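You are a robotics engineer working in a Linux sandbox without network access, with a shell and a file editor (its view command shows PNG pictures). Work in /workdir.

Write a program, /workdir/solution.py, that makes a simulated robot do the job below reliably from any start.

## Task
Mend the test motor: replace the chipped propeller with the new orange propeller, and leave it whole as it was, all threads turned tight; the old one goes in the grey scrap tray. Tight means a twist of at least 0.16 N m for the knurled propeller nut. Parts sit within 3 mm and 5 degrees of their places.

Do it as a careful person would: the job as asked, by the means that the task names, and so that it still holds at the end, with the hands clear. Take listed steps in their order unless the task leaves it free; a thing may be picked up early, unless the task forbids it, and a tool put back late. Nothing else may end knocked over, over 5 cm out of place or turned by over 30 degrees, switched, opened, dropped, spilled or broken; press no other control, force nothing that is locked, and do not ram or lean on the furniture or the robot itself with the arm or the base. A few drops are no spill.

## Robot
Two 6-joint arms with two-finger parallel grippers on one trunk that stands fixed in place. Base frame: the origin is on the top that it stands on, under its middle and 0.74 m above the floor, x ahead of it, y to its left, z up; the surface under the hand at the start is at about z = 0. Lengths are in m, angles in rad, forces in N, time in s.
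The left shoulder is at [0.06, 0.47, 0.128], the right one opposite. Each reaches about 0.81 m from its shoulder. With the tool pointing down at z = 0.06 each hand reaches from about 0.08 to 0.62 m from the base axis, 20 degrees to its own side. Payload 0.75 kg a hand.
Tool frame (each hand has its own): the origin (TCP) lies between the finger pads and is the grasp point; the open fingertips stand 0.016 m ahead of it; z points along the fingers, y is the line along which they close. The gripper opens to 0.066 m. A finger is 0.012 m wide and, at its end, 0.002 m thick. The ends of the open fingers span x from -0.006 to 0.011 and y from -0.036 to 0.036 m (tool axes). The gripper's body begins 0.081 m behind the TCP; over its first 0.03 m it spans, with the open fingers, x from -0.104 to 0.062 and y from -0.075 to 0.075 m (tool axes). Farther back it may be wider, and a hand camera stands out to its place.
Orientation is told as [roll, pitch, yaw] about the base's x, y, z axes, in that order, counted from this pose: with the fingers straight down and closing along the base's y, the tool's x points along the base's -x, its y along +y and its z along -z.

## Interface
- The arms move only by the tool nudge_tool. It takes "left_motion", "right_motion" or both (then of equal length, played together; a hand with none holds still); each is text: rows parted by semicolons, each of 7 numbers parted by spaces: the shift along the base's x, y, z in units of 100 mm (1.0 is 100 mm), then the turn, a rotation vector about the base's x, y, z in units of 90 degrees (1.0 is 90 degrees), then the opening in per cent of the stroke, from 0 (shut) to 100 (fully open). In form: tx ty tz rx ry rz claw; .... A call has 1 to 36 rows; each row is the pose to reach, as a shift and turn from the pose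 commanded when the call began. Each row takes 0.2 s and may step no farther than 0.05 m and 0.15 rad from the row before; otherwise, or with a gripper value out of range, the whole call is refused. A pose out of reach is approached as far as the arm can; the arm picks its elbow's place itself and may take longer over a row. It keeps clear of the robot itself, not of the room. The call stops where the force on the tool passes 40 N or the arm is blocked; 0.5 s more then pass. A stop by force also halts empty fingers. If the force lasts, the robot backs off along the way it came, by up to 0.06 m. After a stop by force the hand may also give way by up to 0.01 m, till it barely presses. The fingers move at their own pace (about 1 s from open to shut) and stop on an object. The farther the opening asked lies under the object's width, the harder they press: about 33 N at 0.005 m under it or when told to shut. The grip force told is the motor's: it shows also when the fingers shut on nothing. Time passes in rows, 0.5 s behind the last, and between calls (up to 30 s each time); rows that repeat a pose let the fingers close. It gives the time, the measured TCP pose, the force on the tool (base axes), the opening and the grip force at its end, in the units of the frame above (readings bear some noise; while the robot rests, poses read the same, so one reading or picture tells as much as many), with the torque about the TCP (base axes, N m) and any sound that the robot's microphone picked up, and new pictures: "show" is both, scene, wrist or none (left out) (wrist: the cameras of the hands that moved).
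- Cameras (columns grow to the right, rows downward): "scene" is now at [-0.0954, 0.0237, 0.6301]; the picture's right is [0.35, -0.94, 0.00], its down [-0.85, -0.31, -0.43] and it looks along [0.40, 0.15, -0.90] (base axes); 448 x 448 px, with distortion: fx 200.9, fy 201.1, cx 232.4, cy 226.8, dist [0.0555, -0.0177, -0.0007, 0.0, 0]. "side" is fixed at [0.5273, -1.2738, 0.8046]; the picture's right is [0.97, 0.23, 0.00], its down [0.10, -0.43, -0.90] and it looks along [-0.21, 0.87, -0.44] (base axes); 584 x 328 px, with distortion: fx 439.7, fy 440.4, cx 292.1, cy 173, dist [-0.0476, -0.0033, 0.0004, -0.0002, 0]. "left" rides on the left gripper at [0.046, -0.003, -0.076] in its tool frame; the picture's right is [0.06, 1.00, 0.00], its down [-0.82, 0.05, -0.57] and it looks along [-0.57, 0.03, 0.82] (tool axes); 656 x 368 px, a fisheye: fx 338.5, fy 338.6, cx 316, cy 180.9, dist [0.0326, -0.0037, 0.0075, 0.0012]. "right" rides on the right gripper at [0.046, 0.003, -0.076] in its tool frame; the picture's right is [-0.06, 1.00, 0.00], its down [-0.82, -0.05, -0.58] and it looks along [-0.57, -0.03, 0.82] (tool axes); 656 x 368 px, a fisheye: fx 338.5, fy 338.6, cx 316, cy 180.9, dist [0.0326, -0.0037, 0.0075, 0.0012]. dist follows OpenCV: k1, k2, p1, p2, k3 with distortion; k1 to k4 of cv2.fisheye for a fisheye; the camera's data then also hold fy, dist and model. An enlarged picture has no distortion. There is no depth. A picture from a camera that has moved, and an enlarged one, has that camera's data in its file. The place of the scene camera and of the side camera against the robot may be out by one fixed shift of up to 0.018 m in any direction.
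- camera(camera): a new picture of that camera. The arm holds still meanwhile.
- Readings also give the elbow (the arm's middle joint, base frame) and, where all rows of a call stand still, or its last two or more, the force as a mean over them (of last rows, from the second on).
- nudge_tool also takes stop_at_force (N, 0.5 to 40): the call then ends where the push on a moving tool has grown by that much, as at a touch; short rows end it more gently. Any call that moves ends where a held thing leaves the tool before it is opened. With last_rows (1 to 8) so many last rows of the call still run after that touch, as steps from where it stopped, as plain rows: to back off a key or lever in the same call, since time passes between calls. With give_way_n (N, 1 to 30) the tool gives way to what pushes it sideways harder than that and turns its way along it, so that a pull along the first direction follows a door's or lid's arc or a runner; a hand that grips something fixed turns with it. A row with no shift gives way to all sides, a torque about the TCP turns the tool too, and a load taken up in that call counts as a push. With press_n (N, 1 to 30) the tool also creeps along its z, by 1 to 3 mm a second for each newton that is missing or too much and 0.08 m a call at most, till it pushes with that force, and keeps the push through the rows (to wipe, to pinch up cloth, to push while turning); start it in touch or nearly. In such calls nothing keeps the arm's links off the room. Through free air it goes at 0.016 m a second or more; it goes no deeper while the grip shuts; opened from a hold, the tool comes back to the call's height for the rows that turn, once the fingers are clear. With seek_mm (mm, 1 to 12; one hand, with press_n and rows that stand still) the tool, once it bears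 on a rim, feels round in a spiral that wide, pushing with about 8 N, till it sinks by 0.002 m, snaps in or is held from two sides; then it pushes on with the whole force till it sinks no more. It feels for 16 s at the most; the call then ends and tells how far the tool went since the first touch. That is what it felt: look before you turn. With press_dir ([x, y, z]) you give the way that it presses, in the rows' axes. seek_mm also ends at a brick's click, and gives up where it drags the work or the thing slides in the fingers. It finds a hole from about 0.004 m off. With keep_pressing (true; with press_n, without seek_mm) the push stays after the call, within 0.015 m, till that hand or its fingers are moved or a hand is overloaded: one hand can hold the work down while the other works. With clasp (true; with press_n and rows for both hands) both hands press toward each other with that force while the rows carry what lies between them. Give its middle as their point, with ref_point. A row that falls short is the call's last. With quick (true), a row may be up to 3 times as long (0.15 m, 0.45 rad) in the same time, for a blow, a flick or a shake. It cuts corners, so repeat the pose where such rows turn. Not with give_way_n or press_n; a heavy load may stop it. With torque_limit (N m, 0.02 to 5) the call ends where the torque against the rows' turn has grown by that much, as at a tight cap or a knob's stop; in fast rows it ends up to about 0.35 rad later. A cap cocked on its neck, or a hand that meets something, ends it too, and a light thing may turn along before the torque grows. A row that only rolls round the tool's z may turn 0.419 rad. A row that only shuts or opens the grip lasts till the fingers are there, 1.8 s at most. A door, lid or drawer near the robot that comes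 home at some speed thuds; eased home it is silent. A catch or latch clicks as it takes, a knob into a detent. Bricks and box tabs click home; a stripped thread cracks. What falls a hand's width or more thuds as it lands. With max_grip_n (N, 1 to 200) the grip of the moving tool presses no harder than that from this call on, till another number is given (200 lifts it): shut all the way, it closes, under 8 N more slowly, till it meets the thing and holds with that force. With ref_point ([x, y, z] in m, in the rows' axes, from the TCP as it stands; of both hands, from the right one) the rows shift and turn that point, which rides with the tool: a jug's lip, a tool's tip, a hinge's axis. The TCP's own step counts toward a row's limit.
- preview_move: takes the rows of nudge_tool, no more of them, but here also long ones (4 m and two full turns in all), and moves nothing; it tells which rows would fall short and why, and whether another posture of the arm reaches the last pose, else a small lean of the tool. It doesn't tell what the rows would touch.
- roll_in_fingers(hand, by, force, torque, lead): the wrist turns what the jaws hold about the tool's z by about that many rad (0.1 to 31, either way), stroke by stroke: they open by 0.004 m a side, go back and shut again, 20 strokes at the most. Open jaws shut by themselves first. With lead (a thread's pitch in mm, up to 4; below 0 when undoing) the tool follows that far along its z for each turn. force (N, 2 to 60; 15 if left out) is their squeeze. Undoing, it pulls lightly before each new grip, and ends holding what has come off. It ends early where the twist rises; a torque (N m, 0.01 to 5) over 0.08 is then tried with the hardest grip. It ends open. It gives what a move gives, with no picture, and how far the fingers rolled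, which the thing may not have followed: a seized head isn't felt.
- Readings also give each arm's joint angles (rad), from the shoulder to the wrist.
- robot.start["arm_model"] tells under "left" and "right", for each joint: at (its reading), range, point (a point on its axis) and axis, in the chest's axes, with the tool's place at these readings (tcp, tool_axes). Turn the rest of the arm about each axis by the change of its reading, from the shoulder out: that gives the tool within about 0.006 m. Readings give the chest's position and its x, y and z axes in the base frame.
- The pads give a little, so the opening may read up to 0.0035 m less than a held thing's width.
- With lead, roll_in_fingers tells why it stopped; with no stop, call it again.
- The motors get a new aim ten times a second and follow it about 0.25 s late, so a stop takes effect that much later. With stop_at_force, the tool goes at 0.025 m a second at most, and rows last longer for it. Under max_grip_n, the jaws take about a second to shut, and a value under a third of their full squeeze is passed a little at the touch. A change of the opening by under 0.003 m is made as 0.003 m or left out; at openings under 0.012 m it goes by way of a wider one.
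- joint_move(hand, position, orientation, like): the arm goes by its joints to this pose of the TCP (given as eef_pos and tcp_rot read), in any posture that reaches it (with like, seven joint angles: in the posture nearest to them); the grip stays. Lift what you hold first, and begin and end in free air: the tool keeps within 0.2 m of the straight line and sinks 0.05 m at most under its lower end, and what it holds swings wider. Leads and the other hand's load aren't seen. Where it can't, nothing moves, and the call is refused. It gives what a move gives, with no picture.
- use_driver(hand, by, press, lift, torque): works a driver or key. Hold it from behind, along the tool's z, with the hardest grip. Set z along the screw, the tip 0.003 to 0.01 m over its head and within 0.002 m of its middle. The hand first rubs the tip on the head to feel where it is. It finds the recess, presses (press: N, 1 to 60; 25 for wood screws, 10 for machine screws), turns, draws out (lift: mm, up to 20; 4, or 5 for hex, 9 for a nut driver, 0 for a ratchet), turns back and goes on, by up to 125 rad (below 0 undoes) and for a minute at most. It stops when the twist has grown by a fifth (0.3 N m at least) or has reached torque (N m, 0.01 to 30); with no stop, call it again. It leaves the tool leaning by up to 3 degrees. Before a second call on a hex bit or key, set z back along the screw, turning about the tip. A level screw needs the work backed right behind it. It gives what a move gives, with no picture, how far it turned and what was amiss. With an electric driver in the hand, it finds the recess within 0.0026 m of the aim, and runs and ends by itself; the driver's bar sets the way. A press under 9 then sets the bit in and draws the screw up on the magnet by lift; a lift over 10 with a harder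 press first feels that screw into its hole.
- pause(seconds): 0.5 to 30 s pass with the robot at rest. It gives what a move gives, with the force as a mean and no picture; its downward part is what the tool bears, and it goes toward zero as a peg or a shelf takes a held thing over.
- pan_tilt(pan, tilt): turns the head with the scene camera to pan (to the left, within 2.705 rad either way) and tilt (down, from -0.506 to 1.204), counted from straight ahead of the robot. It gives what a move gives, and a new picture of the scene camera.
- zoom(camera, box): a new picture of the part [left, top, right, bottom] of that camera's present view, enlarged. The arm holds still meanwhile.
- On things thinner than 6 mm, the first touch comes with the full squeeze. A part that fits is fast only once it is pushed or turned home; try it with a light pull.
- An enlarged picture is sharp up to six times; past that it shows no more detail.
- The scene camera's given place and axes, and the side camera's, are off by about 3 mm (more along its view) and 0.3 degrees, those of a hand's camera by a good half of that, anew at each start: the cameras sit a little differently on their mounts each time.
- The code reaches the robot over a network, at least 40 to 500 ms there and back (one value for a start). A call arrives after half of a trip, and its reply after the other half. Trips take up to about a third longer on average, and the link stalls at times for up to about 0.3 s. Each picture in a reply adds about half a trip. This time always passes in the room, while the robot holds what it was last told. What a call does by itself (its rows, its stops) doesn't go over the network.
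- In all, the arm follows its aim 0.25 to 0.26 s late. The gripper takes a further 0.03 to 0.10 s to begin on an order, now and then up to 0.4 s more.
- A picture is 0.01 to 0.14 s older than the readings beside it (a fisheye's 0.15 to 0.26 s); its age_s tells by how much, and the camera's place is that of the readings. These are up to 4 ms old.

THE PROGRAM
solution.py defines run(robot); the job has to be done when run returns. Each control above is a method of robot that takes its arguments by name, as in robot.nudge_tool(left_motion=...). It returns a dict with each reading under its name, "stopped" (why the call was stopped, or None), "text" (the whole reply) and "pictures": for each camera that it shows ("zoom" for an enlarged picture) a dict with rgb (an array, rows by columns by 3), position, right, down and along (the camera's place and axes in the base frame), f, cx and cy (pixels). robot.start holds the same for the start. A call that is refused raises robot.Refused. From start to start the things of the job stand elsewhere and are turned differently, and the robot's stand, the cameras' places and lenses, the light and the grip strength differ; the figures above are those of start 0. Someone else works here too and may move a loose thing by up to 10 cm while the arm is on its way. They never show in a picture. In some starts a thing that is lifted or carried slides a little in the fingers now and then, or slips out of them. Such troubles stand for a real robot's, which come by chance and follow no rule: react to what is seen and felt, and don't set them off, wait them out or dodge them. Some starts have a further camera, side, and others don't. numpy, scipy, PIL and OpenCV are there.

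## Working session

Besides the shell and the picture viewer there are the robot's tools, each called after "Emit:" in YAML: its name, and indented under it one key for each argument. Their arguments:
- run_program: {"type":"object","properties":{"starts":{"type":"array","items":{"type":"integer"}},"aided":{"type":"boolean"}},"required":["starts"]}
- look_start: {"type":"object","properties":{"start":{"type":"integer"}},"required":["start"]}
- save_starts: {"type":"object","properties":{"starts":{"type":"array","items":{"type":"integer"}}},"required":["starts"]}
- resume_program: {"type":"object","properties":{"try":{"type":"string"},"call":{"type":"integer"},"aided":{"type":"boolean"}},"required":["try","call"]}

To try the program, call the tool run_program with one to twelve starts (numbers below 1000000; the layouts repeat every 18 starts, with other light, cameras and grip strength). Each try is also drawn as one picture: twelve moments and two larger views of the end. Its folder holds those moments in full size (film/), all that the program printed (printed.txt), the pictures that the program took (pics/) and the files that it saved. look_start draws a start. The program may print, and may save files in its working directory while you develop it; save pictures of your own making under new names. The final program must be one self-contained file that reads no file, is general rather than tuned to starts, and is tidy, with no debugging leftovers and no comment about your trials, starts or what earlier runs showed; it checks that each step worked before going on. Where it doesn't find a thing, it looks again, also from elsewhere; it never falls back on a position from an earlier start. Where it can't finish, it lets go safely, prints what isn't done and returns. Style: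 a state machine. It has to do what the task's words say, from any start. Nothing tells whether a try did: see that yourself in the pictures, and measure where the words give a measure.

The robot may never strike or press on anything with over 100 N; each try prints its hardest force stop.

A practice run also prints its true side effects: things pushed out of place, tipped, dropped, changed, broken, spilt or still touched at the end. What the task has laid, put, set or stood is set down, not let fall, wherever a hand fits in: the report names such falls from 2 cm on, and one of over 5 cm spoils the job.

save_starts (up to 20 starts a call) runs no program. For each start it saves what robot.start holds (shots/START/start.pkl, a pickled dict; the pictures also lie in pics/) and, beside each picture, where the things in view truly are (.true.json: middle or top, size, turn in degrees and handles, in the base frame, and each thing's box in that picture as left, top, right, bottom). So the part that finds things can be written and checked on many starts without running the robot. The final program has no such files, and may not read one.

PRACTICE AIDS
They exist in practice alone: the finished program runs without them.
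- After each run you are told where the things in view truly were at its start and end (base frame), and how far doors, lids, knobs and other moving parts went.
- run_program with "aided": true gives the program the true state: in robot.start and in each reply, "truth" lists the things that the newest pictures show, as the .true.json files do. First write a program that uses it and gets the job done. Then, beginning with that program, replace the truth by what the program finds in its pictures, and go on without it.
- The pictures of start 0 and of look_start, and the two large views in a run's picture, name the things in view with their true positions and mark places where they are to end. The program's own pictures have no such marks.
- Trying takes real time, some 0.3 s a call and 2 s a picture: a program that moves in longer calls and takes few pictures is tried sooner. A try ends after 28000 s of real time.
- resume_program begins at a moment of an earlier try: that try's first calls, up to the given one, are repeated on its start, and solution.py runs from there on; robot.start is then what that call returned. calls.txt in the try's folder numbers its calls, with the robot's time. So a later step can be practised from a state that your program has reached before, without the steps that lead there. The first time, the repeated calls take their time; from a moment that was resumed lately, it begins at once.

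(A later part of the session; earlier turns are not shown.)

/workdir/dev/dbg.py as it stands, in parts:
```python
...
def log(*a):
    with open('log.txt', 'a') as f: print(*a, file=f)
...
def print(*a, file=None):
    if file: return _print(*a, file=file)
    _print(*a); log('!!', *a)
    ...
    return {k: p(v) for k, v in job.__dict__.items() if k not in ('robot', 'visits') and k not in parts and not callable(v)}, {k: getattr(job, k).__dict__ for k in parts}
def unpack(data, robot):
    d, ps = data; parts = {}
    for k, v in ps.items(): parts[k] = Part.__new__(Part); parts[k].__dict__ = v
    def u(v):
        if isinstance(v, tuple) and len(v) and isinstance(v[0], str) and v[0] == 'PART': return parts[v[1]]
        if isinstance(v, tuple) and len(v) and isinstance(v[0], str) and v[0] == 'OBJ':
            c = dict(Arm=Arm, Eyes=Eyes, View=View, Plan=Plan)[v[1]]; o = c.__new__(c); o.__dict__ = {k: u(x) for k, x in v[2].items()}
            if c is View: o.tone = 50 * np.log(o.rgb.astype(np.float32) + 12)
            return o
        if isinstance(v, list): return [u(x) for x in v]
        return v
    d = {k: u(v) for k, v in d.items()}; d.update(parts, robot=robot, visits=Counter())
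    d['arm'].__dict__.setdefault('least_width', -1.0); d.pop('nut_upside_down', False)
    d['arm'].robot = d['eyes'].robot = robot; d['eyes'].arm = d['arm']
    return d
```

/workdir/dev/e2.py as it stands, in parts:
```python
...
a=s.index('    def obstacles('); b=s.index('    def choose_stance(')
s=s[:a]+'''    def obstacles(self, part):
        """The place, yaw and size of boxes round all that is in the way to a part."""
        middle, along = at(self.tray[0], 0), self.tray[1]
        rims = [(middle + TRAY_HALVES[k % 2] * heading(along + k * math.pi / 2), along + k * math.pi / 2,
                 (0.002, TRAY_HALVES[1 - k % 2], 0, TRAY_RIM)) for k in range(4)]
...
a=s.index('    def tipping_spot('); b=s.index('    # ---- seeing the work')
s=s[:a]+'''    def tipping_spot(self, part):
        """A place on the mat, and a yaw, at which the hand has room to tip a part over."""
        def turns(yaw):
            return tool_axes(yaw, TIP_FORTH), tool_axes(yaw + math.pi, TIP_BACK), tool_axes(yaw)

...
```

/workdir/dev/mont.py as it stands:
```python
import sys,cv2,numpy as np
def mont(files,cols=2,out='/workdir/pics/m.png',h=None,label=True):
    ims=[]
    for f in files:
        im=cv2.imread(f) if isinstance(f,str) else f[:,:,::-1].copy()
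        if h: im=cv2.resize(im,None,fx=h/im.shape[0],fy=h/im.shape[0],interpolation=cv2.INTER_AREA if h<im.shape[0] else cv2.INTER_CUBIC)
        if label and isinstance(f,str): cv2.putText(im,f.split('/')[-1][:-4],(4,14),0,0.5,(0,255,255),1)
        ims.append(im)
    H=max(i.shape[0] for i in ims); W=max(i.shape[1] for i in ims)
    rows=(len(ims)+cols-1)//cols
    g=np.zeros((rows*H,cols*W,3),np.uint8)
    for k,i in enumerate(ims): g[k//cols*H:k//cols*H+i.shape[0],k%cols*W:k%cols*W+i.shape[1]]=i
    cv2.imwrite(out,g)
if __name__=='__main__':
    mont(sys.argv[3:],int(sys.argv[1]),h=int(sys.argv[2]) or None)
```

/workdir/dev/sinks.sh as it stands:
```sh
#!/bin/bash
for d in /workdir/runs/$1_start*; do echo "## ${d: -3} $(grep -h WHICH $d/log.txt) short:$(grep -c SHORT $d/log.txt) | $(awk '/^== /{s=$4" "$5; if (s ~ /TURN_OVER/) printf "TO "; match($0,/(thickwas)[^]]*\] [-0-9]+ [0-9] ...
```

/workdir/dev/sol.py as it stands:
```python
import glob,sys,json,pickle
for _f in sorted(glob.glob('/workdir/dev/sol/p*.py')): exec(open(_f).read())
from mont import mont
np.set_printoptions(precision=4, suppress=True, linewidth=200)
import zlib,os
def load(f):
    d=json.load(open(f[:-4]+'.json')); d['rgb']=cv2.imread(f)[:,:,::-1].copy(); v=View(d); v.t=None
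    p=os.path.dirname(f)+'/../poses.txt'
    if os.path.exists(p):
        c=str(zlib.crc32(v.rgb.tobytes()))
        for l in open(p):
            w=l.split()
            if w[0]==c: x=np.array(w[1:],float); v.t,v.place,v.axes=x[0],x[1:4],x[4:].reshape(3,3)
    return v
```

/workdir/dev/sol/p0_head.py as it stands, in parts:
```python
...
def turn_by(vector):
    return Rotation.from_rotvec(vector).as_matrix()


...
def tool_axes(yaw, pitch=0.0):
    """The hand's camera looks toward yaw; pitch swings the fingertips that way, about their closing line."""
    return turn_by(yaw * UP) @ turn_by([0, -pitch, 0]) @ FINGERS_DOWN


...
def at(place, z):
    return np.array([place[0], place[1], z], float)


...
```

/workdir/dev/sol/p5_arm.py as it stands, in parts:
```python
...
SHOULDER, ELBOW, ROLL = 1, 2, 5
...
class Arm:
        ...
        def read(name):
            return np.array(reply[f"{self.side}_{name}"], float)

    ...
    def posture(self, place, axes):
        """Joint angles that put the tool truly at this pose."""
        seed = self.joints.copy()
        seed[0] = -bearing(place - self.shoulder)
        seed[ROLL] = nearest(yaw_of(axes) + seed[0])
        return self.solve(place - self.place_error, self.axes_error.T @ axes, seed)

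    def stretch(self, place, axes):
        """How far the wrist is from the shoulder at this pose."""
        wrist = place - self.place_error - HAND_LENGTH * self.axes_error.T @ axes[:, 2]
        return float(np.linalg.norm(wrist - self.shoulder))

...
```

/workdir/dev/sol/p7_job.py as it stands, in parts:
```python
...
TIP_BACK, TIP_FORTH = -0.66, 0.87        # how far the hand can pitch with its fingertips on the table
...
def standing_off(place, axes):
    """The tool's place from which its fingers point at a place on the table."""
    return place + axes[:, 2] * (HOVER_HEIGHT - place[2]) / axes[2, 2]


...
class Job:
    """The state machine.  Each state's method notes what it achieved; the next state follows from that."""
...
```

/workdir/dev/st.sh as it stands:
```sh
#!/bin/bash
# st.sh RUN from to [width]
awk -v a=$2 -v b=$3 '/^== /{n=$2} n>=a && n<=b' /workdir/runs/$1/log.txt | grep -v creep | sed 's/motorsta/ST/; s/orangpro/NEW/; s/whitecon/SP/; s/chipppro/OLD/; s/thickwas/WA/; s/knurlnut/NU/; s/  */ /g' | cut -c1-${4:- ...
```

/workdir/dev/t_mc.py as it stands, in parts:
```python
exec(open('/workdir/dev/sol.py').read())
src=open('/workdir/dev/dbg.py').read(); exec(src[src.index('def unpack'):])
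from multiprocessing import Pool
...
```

Emit:
run_program:
  starts: [155,156,157,158,159,160,161,163,165,167]
  aided: true

```text
start 155: the program ran to its end; ended at 920 s after 784 calls; force stops 0; side effects: none; picture: runs/055_start155/film.png
truly, at the start (base frame, m): motor test stand middle [0.344, 0.16, 0.061], turned -71.0 degrees; orange propeller middle [0.367, 0.332, 0.006], turned -1.0 degrees; white spinner cone middle [0.344, 0.16, 0.115], turned -71.0 degrees; chipped propeller middle [0.341, 0.169, 0.083], turned -71.0 degrees; scrap top [0.292, 0.012, 0.004], turned -91.0 degrees; purple hard-case pack middle [0.472, -0.525, 0.028], turned -90.0 degrees; red plug middle [0.378, -0.393, 0.006], turned -90.0 degrees; white plug middle [0.374, -0.347, 0.006], turned -90.0 degrees; white lead middle [0.279, -0.295, 0.002]; white plug middle [0.374, -0.243, 0.006], turned -90.0 degrees; yellow plug middle [0.355, -0.19, 0.006], turned -90.0 degrees; yellow supply lead middle [0.316, -0.151, 0.003]; leaflet middle [0.623, 0.198, 0.133], turned -91.0 degrees; grey scrap tray middle [0.292, 0.012, 0.011], turned -91.0 degrees; green receiver battery middle [0.358, -0.85, 0.015], turned -6.0 degrees; orange receiver middle [0.258, -0.85, 0.009], turned -170.0 degrees
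truly, at the end (base frame, m): motor test stand middle [0.344, 0.16, 0.061], turned -71.0 degrees; orange propeller middle [0.344, 0.16, 0.083], turned 109.0 degrees; white spinner cone middle [0.344, 0.16, 0.115], turned -70.0 degrees; chipped propeller middle [0.303, 0.009, 0.01], turned 178.0 degrees; scrap top [0.292, 0.012, 0.004], turned -91.0 degrees; purple hard-case pack middle [0.472, -0.525, 0.028], turned -90.0 degrees; red plug middle [0.378, -0.393, 0.006], turned -90.0 degrees; white plug middle [0.374, -0.347, 0.006], turned -90.0 degrees; white lead middle [0.279, -0.295, 0.002]; white plug middle [0.374, -0.243, 0.006], turned -90.0 degrees; yellow plug middle [0.355, -0.19, 0.006], turned -90.0 degrees; yellow supply lead middle [0.316, -0.151, 0.003]; green receiver battery middle [0.358, -0.85, 0.015], turned -6.0 degrees; orange receiver middle [0.258, -0.85, 0.009], turned -170.0 degrees
PUT_ON (nut): it does not go onto the shaft
The motor is mended.

start 156: the program ran to its end; ended at 1116 s after 758 calls; force stops 0; side effects: none; picture: runs/055_start156/film.png
truly, at the start (base frame, m): motor test stand middle [0.375, 0.141, 0.061], turned -92.0 degrees; orange propeller middle [0.365, 0.355, 0.006], turned -48.0 degrees; white spinner cone middle [0.375, 0.141, 0.115], turned -92.0 degrees; chipped propeller middle [0.375, 0.151, 0.083], turned -92.0 degrees; scrap top [0.229, -0.085, 0.004], turned -66.0 degrees; white plug middle [0.374, -0.447, 0.006], turned -90.0 degrees; red plug middle [0.378, -0.493, 0.006], turned -90.0 degrees; white plug middle [0.374, -0.343, 0.006], turned -90.0 degrees; white lead middle [0.279, -0.395, 0.002]; purple hard-case pack middle [0.472, -0.625, 0.028], turned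 -90.0 degrees; yellow plug middle [0.355, -0.29, 0.006], turned -90.0 degrees; yellow supply lead middle [0.316, -0.251, 0.003]
truly, at the end (base frame, m): motor test stand middle [0.374, 0.142, 0.061], turned -92.0 degrees; orange propeller middle [0.374, 0.142, 0.083], turned 89.0 degrees; white spinner cone middle [0.374, 0.142, 0.115], turned -92.0 degrees; chipped propeller middle [0.239, -0.084, 0.01], turned -155.0 degrees; scrap top [0.229, -0.085, 0.004], turned -66.0 degrees; white plug middle [0.374, -0.447, 0.006], turned -90.0 degrees; red plug middle [0.378, -0.493, 0.006], turned -90.0 degrees; white plug middle [0.374, -0.343, 0.006], turned -90.0 degrees; white lead middle [0.279, -0.395, 0.002]; purple hard-case pack middle [0.472, -0.625, 0.028], turned -90.0 degrees; yellow plug middle [0.355, -0.29, 0.006], turned -90.0 degrees; yellow supply lead middle [0.316, -0.251, 0.003]
PICK_UP (new propeller): it is not where it was
The motor is mended.

start 157: the program ran to its end; ended at 841 s after 608 calls; force stops 0; side effects: none; picture: runs/055_start157/film.png
truly, at the start (base frame, m): motor test stand middle [0.326, 0.129, 0.061], turned -97.0 degrees; orange propeller middle [0.274, 0.304, 0.006], turned 30.0 degrees; white spinner cone middle [0.326, 0.129, 0.115], turned -97.0 degrees; chipped propeller middle [0.327, 0.139, 0.083], turned -97.0 degrees; scrap top [0.277, -0.07, 0.004], turned -73.0 degrees; red plug middle [0.378, -0.493, 0.006], turned -90.0 degrees; white plug middle [0.374, -0.447, 0.006], turned -90.0 degrees; white plug middle [0.374, -0.343, 0.006], turned -90.0 degrees; white lead middle [0.279, -0.395, 0.002]; purple hard-case pack middle [0.472, -0.625, 0.028], turned -90.0 degrees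; yellow plug middle [0.355, -0.29, 0.006], turned -90.0 degrees; yellow supply lead middle [0.316, -0.251, 0.003]; leaflet middle [0.618, 0.117, 0.133], turned -87.0 degrees; grey scrap tray middle [0.277, -0.07, 0.011], turned -73.0 degrees
truly, at the end (base frame, m): motor test stand middle [0.326, 0.13, 0.061], turned -97.0 degrees; orange propeller middle [0.326, 0.13, 0.083], turned 83.0 degrees; white spinner cone middle [0.326, 0.13, 0.115], turned -96.0 degrees; chipped propeller middle [0.286, -0.07, 0.01], turned -162.0 degrees; scrap top [0.277, -0.07, 0.004], turned -73.0 degrees; white plug middle [0.374, -0.447, 0.006], turned -90.0 degrees; red plug middle [0.378, -0.493, 0.006], turned -90.0 degrees; white plug middle [0.374, -0.343, 0.006], turned -90.0 degrees; white lead middle [0.279, -0.395, 0.002]; purple hard-case pack middle [0.472, -0.625, 0.028], turned -90.0 degrees; yellow plug middle [0.355, -0.29, 0.006], turned -90.0 degrees; yellow supply lead middle [0.316, -0.251, 0.003]
TURN_OVER (washer): it is not where it was
The motor is mended.

start 158: the program ran to its end; ended at 867 s after 627 calls; force stops 0; side effects: none; picture: runs/055_start158/film.png
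truly, at the start (base frame, m): motor test stand middle [0.411, 0.073, 0.061], turned -110.0 degrees; orange propeller middle [0.337, 0.238, 0.006], turned -176.0 degrees; white spinner cone middle [0.411, 0.073, 0.115], turned -110.0 degrees; chipped propeller middle [0.414, 0.082, 0.083], turned -110.0 degrees; scrap top [0.285, -0.098, 0.004], turned -77.0 degrees; grey scrap tray middle [0.285, -0.098, 0.011], turned -77.0 degrees; yellow supply lead middle [0.316, -0.25, 0.003]; leaflet middle [0.624, -0.004, 0.133], turned -88.0 degrees; yellow plug middle [0.355, -0.29, 0.006], turned -90.0 degrees; white plug middle [0.375, -0.343, 0.006], turned -90.0 degrees; white lead middle [0.279, -0.395, 0.002]
truly, at the end (base frame, m): motor test stand middle [0.408, 0.075, 0.061], turned -110.0 degrees; orange propeller middle [0.409, 0.075, 0.083], turned -111.0 degrees; white spinner cone middle [0.408, 0.075, 0.115], turned -118.0 degrees; chipped propeller middle [0.276, -0.106, 0.01], turned 15.0 degrees; scrap top [0.285, -0.098, 0.004], turned -77.0 degrees; white lead middle [0.279, -0.395, 0.002]; white plug middle [0.375, -0.447, 0.006], turned -90.0 degrees; red plug middle [0.378, -0.493, 0.006], turned -90.0 degrees; white plug middle [0.375, -0.343, 0.006], turned -90.0 degrees; yellow plug middle [0.355, -0.29, 0.006], turned -90.0 degrees; yellow supply lead middle [0.316, -0.25, 0.003]; purple hard-case pack middle [0.472, -0.625, 0.028], turned -90.0 degrees; grey scrap tray middle [0.285, -0.098, 0.011], turned -77.0 degrees
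TURN_OVER (washer): a move was stopped (stopped in row 10 (left hand): the arm was blocked (upper arm on something outside); the commanded pose is now the measured one)
The motor is mended.

start 159: the program ran to its end; ended at 1477 s after 1028 calls; force stops 0; side effects: none; picture: runs/055_start159/film.png
truly, at the start (base frame, m): motor test stand middle [0.382, 0.099, 0.061], turned -67.0 degrees; orange propeller middle [0.33, 0.285, 0.006], turned 151.0 degrees; white spinner cone middle [0.382, 0.099, 0.115], turned -67.0 degrees; chipped propeller middle [0.379, 0.108, 0.083], turned -67.0 degrees; scrap top [0.263, -0.123, 0.004], turned -76.0 degrees; grey scrap tray middle [0.263, -0.123, 0.011], turned -76.0 degrees; yellow supply lead middle [0.316, -0.25, 0.003]; yellow plug middle [0.355, -0.29, 0.006], turned -90.0 degrees; leaflet middle [0.618, 0.097, 0.133], turned -86.0 degrees; white plug middle [0.375, -0.343, 0.006], turned -90.0 degrees; white lead middle [0.279, -0.395, 0.002]
truly, at the end (base frame, m): motor test stand middle [0.383, 0.098, 0.061], turned -67.0 degrees; orange propeller middle [0.383, 0.099, 0.083], turned -67.0 degrees; white spinner cone middle [0.383, 0.098, 0.115], turned -53.0 degrees; chipped propeller middle [0.276, -0.122, 0.01], turned -162.0 degrees; scrap top [0.262, -0.118, 0.004], turned -76.0 degrees; white lead middle [0.279, -0.395, 0.002]; white plug middle [0.375, -0.447, 0.006], turned -90.0 degrees; red plug middle [0.378, -0.493, 0.006], turned -90.0 degrees; white plug middle [0.375, -0.343, 0.006], turned -90.0 degrees; yellow plug middle [0.355, -0.29, 0.006], turned -90.0 degrees; yellow supply lead middle [0.316, -0.25, 0.003]; purple hard-case pack middle [0.472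, -0.625, 0.028], turned -90.0 degrees; grey scrap tray middle [0.262, -0.118, 0.011], turned -76.0 degrees
TURN_OVER (washer): it is not where it was
PUT_ON (spinner): it does not go onto the shaft
The motor is mended.

start 160: the program ran to its end; ended at 1305 s after 836 calls; force stops 0; side effects: none; picture: runs/055_start160/film.png
truly, at the start (base frame, m): motor test stand middle [0.348, 0.085, 0.061], turned -90.0 degrees; orange propeller middle [0.346, 0.27, 0.006], turned 148.0 degrees; white spinner cone middle [0.348, 0.085, 0.115], turned -90.0 degrees; chipped propeller middle [0.348, 0.095, 0.083], turned -90.0 degrees; scrap top [0.265, -0.099, 0.004], turned -92.0 degrees; grey scrap tray middle [0.265, -0.099, 0.011], turned -92.0 degrees; leaflet middle [0.612, 0.149, 0.133], turned -93.0 degrees; yellow supply lead middle [0.316, -0.25, 0.003]; yellow plug middle [0.355, -0.29, 0.006], turned -90.0 degrees; white plug middle [0.375, -0.343, 0.006], turned -90.0 degrees; white lead middle [0.279, -0.395, 0.002]
truly, at the end (base frame, m): motor test stand middle [0.346, 0.087, 0.061], turned -91.0 degrees; orange propeller middle [0.346, 0.086, 0.083], turned -91.0 degrees; white spinner cone middle [0.346, 0.087, 0.115], turned -87.0 degrees; chipped propeller middle [0.276, -0.103, 0.01], turned -179.0 degrees; scrap top [0.266, -0.095, 0.004], turned -91.0 degrees; white lead middle [0.279, -0.395, 0.002]; white plug middle [0.375, -0.447, 0.006], turned -90.0 degrees; red plug middle [0.378, -0.493, 0.006], turned -90.0 degrees; white plug middle [0.375, -0.343, 0.006], turned -90.0 degrees; yellow plug middle [0.355, -0.29, 0.006], turned -90.0 degrees; yellow supply lead middle [0.316, -0.25, 0.003]; purple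 hard-case pack middle [0.472, -0.625, 0.028], turned -90.0 degrees; grey scrap tray middle [0.266, -0.095, 0.011], turned -91.0 degrees
The motor is mended.

start 161: the program ran to its end; ended at 973 s after 733 calls; force stops 0; side effects: none; picture: runs/055_start161/film.png
truly, at the start (base frame, m): motor test stand middle [0.265, 0.255, 0.061], turned -146.0 degrees; orange propeller middle [0.412, 0.281, 0.006], turned 99.0 degrees; white spinner cone middle [0.265, 0.255, 0.115], turned -146.0 degrees; chipped propeller middle [0.273, 0.26, 0.083], turned -146.0 degrees; scrap top [0.342, 0.029, 0.004], turned -102.0 degrees; purple hard-case pack middle [0.472, -0.525, 0.028], turned -90.0 degrees; red plug middle [0.378, -0.393, 0.006], turned -90.0 degrees; white plug middle [0.374, -0.347, 0.006], turned -90.0 degrees; white lead middle [0.279, -0.295, 0.002]; white plug middle [0.374, -0.243, 0.006], turned -90.0 degrees; yellow plug middle [0.355, -0.19, 0.006], turned -90.0 degrees; yellow supply lead middle [0.316, -0.151, 0.003]; leaflet middle [0.617, 0.147, 0.133], turned -90.0 degrees; green receiver battery middle [0.358, -0.85, 0.015], turned -6.0 degrees
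truly, at the end (base frame, m): motor test stand middle [0.265, 0.254, 0.061], turned -146.0 degrees; orange propeller middle [0.265, 0.255, 0.083], turned 34.0 degrees; white spinner cone middle [0.265, 0.254, 0.115], turned -147.0 degrees; chipped propeller middle [0.335, 0.027, 0.01], turned 167.0 degrees; scrap top [0.342, 0.029, 0.004], turned -102.0 degrees; purple hard-case pack middle [0.472, -0.525, 0.028], turned -90.0 degrees; red plug middle [0.378, -0.393, 0.006], turned -90.0 degrees; white plug middle [0.374, -0.347, 0.006], turned -90.0 degrees; white lead middle [0.279, -0.295, 0.002]; white plug middle [0.374, -0.243, 0.006], turned -90.0 degrees; yellow plug middle [0.355, -0.19, 0.006], turned -90.0 degrees; yellow supply lead middle [0.316, -0.151, 0.003]; green receiver battery middle [0.358, -0.85, 0.015], turned -6.0 degrees
The motor is mended.

start 163: the program ran to its end; ended at 656 s after 558 calls; force stops 0; side effects: none; picture: runs/055_start163/film.png
truly, at the start (base frame, m): motor test stand middle [0.273, 0.126, 0.061], turned -113.0 degrees; orange propeller middle [0.361, 0.307, 0.006], turned -30.0 degrees; white spinner cone middle [0.273, 0.126, 0.115], turned -113.0 degrees; chipped propeller middle [0.277, 0.134, 0.083], turned -113.0 degrees; scrap top [0.241, -0.098, 0.004], turned -62.0 degrees; grey scrap tray middle [0.241, -0.098, 0.011], turned -62.0 degrees; yellow supply lead middle [0.316, -0.25, 0.003]; yellow plug middle [0.355, -0.29, 0.006], turned -90.0 degrees; leaflet middle [0.621, 0.043, 0.133], turned -93.0 degrees; white plug middle [0.375, -0.343, 0.006], turned -90.0 degrees; white lead middle [0.279, -0.395, 0.002]
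truly, at the end (base frame, m): motor test stand middle [0.272, 0.125, 0.061], turned -114.0 degrees; orange propeller middle [0.273, 0.125, 0.083], turned 66.0 degrees; white spinner cone middle [0.272, 0.125, 0.115], turned -113.0 degrees; chipped propeller middle [0.25, -0.097, 0.01], turned -151.0 degrees; scrap top [0.241, -0.098, 0.004], turned -62.0 degrees; white lead middle [0.279, -0.395, 0.002]; white plug middle [0.375, -0.447, 0.006], turned -90.0 degrees; red plug middle [0.378, -0.493, 0.006], turned -90.0 degrees; white plug middle [0.375, -0.343, 0.006], turned -90.0 degrees; yellow plug middle [0.355, -0.29, 0.006], turned -90.0 degrees; yellow supply lead middle [0.316, -0.25, 0.003]; purple hard-case pack middle [0.472, -0.625, 0.028], turned -90.0 degrees; grey scrap tray middle [0.241, -0.098, 0.011], turned -62.0 degrees
TURN_OVER (washer): a move was stopped (stopped in row 12 (left hand): the arm was blocked (upper arm on something outside); the commanded pose is now the measured one)
The motor is mended.

start 165: the program ran to its end; ended at 965 s after 785 calls; force stops 0; side effects: none; picture: runs/055_start165/film.png
truly, at the start (base frame, m): motor test stand middle [0.255, 0.153, 0.061], turned -86.0 degrees; orange propeller middle [0.361, 0.317, 0.006], turned 153.0 degrees; white spinner cone middle [0.255, 0.153, 0.115], turned -86.0 degrees; chipped propeller middle [0.254, 0.163, 0.083], turned -86.0 degrees; scrap top [0.226, -0.038, 0.004], turned -87.0 degrees; white plug middle [0.324, -0.447, 0.006], turned -90.0 degrees; red plug middle [0.328, -0.493, 0.006], turned -90.0 degrees; purple hard-case pack middle [0.422, -0.625, 0.028], turned -90.0 degrees; white plug middle [0.324, -0.343, 0.006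], turned -90.0 degrees; white lead middle [0.229, -0.395, 0.002]; yellow plug middle [0.305, -0.29, 0.006], turned -90.0 degrees; yellow supply lead middle [0.266, -0.251, 0.003]
truly, at the end (base frame, m): motor test stand middle [0.25, 0.157, 0.061], turned -87.0 degrees; orange propeller middle [0.249, 0.157, 0.083], turned -87.0 degrees; white spinner cone middle [0.25, 0.157, 0.115], turned -6.0 degrees; chipped propeller middle [0.236, -0.04, 0.01], turned -178.0 degrees; scrap top [0.226, -0.038, 0.004], turned -87.0 degrees; white plug middle [0.324, -0.447, 0.006], turned -90.0 degrees; red plug middle [0.328, -0.493, 0.006], turned -90.0 degrees; purple hard-case pack middle [0.422, -0.625, 0.028], turned -90.0 degrees; white plug middle [0.324, -0.343, 0.006], turned -90.0 degrees; white lead middle [0.229, -0.395, 0.002]; yellow plug middle [0.305, -0.29, 0.006], turned -90.0 degrees; yellow supply lead middle [0.266, -0.251, 0.003]
The motor is mended.

start 167: the program ran to its end; ended at 1087 s after 798 calls; force stops 0; side effects: none; picture: runs/055_start167/film.png
truly, at the start (base frame, m): motor test stand middle [0.388, 0.048, 0.061], turned -82.0 degrees; orange propeller middle [0.255, 0.214, 0.006], turned 178.0 degrees; white spinner cone middle [0.388, 0.048, 0.115], turned -82.0 degrees; chipped propeller middle [0.386, 0.058, 0.083], turned -82.0 degrees; scrap top [0.194, -0.119, 0.004], turned -84.0 degrees; grey scrap tray middle [0.194, -0.119, 0.011], turned -84.0 degrees; leaflet middle [0.597, 0.072, 0.133], turned -92.0 degrees; yellow supply lead middle [0.266, -0.25, 0.003]; yellow plug middle [0.305, -0.29, 0.006], turned -90.0 degrees; white plug middle [0.325, -0.343, 0.006], turned -90.0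 degrees; white lead middle [0.229, -0.395, 0.002]
truly, at the end (base frame, m): motor test stand middle [0.386, 0.051, 0.061], turned -82.0 degrees; orange propeller middle [0.385, 0.05, 0.083], turned -83.0 degrees; white spinner cone middle [0.386, 0.051, 0.115], turned -81.0 degrees; chipped propeller middle [0.205, -0.12, 0.01], turned -173.0 degrees; scrap top [0.194, -0.116, 0.004], turned -84.0 degrees; white plug middle [0.325, -0.447, 0.006], turned -90.0 degrees; white lead middle [0.229, -0.395, 0.002]; red plug middle [0.328, -0.493, 0.006], turned -90.0 degrees; white plug middle [0.325, -0.343, 0.006], turned -90.0 degrees; yellow plug middle [0.305, -0.29, 0.006], turned -90.0 degrees; yellow supply lead middle [0.266, -0.25, 0.003]; purple hard-case pack middle [0.422, -0.625, 0.028], turned -90.0 degrees; grey scrap tray middle [0.194, -0.116, 0.011], turned -84.0 degrees
The motor is mended.
```

```bash
cd /workdir/dev; ./sinks.sh 055; for r in 158 163; do ./st.sh 055_start$r 1 99 150 | grep -B8 'upper arm' | grep -v '^!!' | cut -c1-150; grep -h tipspot ../runs/055_start$r/log.txt; done
```

```text
## 155     WHICH nut short:0 | TO n(0):4.6 w(0):2.7 n(180):4.9 n(180):13.1 TO n(180):20.8 n(0):0.6 end 0 0
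## 156     WHICH washer short:0 | TO w(0):5.5 w(180):17.9 TO w(178):39.1 w(0):2.9 n(0):-0.5 end 0 0
## 157     WHICH washer short:0 | TO w(0):0.6 n(0):0.6 end 0 0
## 158     WHICH washer short:0 | TO w(0):3.3 n(0):1.6 end 0 0
## 159     WHICH washer short:0 | TO w(0):5.6 w(145):36.5 TO w(180):34.3 TO w(180):30.6 w(0):0.9 n(0):1.0 end 0 0
## 160     WHICH nut short:0 | TO n(1):4.0 w(0):1.3 n(180):17.6 TO n(180):18.3 n(0):1.6 end 0 0
## 161     WHICH washer short:0 | TO w(0):1.6 w(180):19.9 TO w(180):41.0 w(0):1.2 n(0):-0.3 end 0 0
## 163     WHICH washer short:0 | TO w(0):2.0 n(0):2.1 end 0 0
## 165     WHICH washer short:0 | TO w(0):5.2 w(180):29.5 TO w(180):40.5 w(0):1.4 n(0):1.1 end 0 0
## 167     WHICH washer short:0 | TO w(0):2.4 w(180):12.6 TO w(179):43.3 w(0):3.7 n(0):0.8 end 0 0
 look 313.4 True [ 17.7 -13.2 1.6] [-1.6 -3.8 -1.4] tcp [302.2 315.5 94.7]
 look 317.0 True [ 17.4 -14. 1.2] [-1.7 -3.8 -1.6] tcp [298.3 310.8 45.7]
 find washer [295.2 313.8 32.4] d [-1.3 0.9 -0. ] 0.88
 tilt [-0. 0.1 0.2] -0.6
 hold True [ 4.2 -0.5 13.3] -0.2
 slide 321.2 True [0. 0.3 0.1] z 27.2 F [ 0.7 -0.8 3.9]
 slide 323.1 True [0.1 0.1 0.3] z 21.5 F [ 1. -1.9 5.1]
 grip 324.5 39.0 39.1 tcp [300.8 311. 21.3] F [-0.1 1.1 1.2]
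 STOP 330.3 nudge_tool stopped in row 10 (left hand): the arm was blocked (upper arm on something outside); the commanded pose is now the measured one
    tipspot [298. 314.   0.] 22
 look 245.9 True [17.8 -7.3 -0. ] [ 0.2 -1.5 2.9] tcp [273.6 288.4 95.3]
 look 248.7 True [17.3 -7.3 -0.1] [ 0.1 -1.5 2.7] tcp [273. 285.5 45. ]
 find washer [271.2 286.2 33.1] d [0.1 0.1 0.5] 0.8
 tilt [-0. 0. 0.] -0.4
 hold True [ 1.8 0.1 11.9] 0.0
 slide 251.5 True [-0.6 0.1 -0.2] z 26.1 F [1.3 0.8 4.5]
 slide 253.0 True [-0.4 -0.4 0.3] z 20.1 F [-0.2 -1. 4.9]
 grip 254.2 39.0 39.2 tcp [273. 287.2 19.6] F [-1.4 2.7 0.5]
 STOP 260.1 nudge_tool stopped in row 12 (left hand): the arm was blocked (upper arm on something outside); the commanded pose is now the measured one
    tipspot [271. 287.   0.] 22
```

```bash
cd /workdir/dev; cat > t_h.py <<'E'
exec(open('/workdir/dev/sol.py').read())
src=open('/workdir/dev/dbg.py').read(); exec(src[src.index('def unpack'):])
def elbow(self, place, axes):
    joints = self.posture(place, axes) - self.rest
    return self.shoulder + turn_by(self.hinges[0]*joints[0]) @ turn_by(self.hinges[1]*joints[1]) @ (self.pivots[ELBOW] - self.shoulder)
for d,spot,yaw in (('055_start158',[.298,.314,0],22),('055_start163',[.271,.287,0],22)):
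    j=Job.__new__(Job); j.__dict__=unpack(pickle.load(open(f'/workdir/runs/{d}/state8.pkl','rb')),None); a=j.arm
    ax=tool_axes(math.radians(yaw+180),TIP_BACK); q=standing_off(np.array(spot),ax)
    print(a.shoulder,j.eyes.mat[1],[ (elbow(a,at(q,h),ax),round(a.stretch(at(q,h),ax),3)) for h in (0.15,0.185)])
import re
for d in sorted(glob.glob('/workdir/runs/05[145]_start*')):
    j=Job.__new__(Job); j.__dict__=unpack(pickle.load(open(f'{d}/state5.pkl','rb')),None); a=j.arm
    for l in open(d+'/log.txt'):
        if 'tipspot' in l:
            w=l.replace('[',' ').replace(']',' ').split(); spot=np.array(w[1:4],float)/1000; yaw=math.radians(float(w[4]))
            e=[elbow(a,at(standing_off(spot,ax),0.185),ax)[1]-j.eyes.mat[1,1] for ax in (tool_axes(yaw+math.pi,TIP_BACK),)]+[elbow(a,at(spot,0.185),tool_axes(yaw,TIP_FORTH))[1]-j.eyes.mat[1,1]]
            if max(e)>0.1: print(d[-12:],np.round(e,3))
for z in (0.185,0.22,0.3):
  print(z)
  for x in (0.14,0.17,0.2,0.26,0.3): print(x,np.round([elbow(a,np.array([x,y,z])+a.place_error,tool_axes(0))[1] for y in np.arange(0.1,0.46,0.05)],3))
E
python3 t_h.py
```

```text
[0.0599 0.4699 0.1281] [0.568 0.365] [(array([0.058 , 0.5053, 0.4319]), 0.3), (array([0.0573, 0.5189, 0.43  ]), 0.323)]
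[0.0598 0.47   0.1279] [0.565 0.368] [(array([0.0612, 0.484 , 0.4335]), 0.317), (array([0.0626, 0.4974, 0.4325]), 0.339)]
051_start131 [0.104 0.102]
051_start131 [0.104 0.102]
051_start132 [0.111 0.102]
051_start132 [0.111 0.102]
051_start134 [0.115 0.102]
051_start134 [0.115 0.102]
051_start135 [0.109 0.102]
051_start135 [0.109 0.102]
051_start136 [0.111 0.102]
051_start136 [0.111 0.102]
051_start138 [0.037 0.111]
051_start138 [0.037 0.111]
051_start140 [0.06  0.103]
051_start141 [0.121 0.102]
051_start141 [0.121 0.102]
051_start142 [0.123 0.103]
051_start142 [0.123 0.103]
054_start144 [0.115 0.118]
054_start144 [0.095 0.105]
054_start145 [0.125 0.108]
054_start148 [0.107 0.102]
054_start149 [0.096 0.102]
054_start150 [0.111 0.102]
054_start152 [0.112 0.099]
054_start153 [0.109 0.102]
054_start154 [0.111 0.102]
055_start158 [0.155 0.155]
055_start163 [0.13  0.149]
055_start165 [0.103 0.092]
055_start165 [0.102 0.097]
055_start167 [0.102 0.09 ]
055_start167 [0.102 0.09 ]
0.185
0.14 [0.398 0.444 0.49  0.534 0.573 0.596 0.582 0.496]
0.17 [0.392 0.437 0.48  0.519 0.551 0.566 0.549 0.487]
0.2 [0.385 0.427 0.467 0.503 0.53  0.54  0.525 0.481]
0.26 [0.369 0.407 0.442 0.471 0.492 0.5   0.494 0.475]
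0.3 [0.357 0.393 0.425 0.452 0.471 0.481 0.48  0.472]
0.22
0.14 [0.401 0.448 0.494 0.537 0.574 0.595 0.58  0.496]
0.17 [0.395 0.44  0.483 0.522 0.553 0.566 0.548 0.487]
0.2 [0.387 0.43  0.471 0.506 0.531 0.541 0.524 0.481]
0.26 [0.37  0.409 0.444 0.474 0.494 0.501 0.494 0.475]
0.3 [0.357 0.394 0.427 0.454 0.473 0.482 0.481 0.472]
0.3
0.14 [0.391 0.441 0.487 0.529 0.563 0.583 0.569 0.493]
0.17 [0.385 0.433 0.477 0.515 0.544 0.557 0.54  0.485]
0.2 [0.376 0.423 0.465 0.499 0.524 0.533 0.519 0.48 ]
0.26 [0.356 0.401 0.438 0.469 0.489 0.497 0.491 0.474]
0.3 [0.34  0.385 0.421 0.449 0.469 0.479 0.479 0.472]
```

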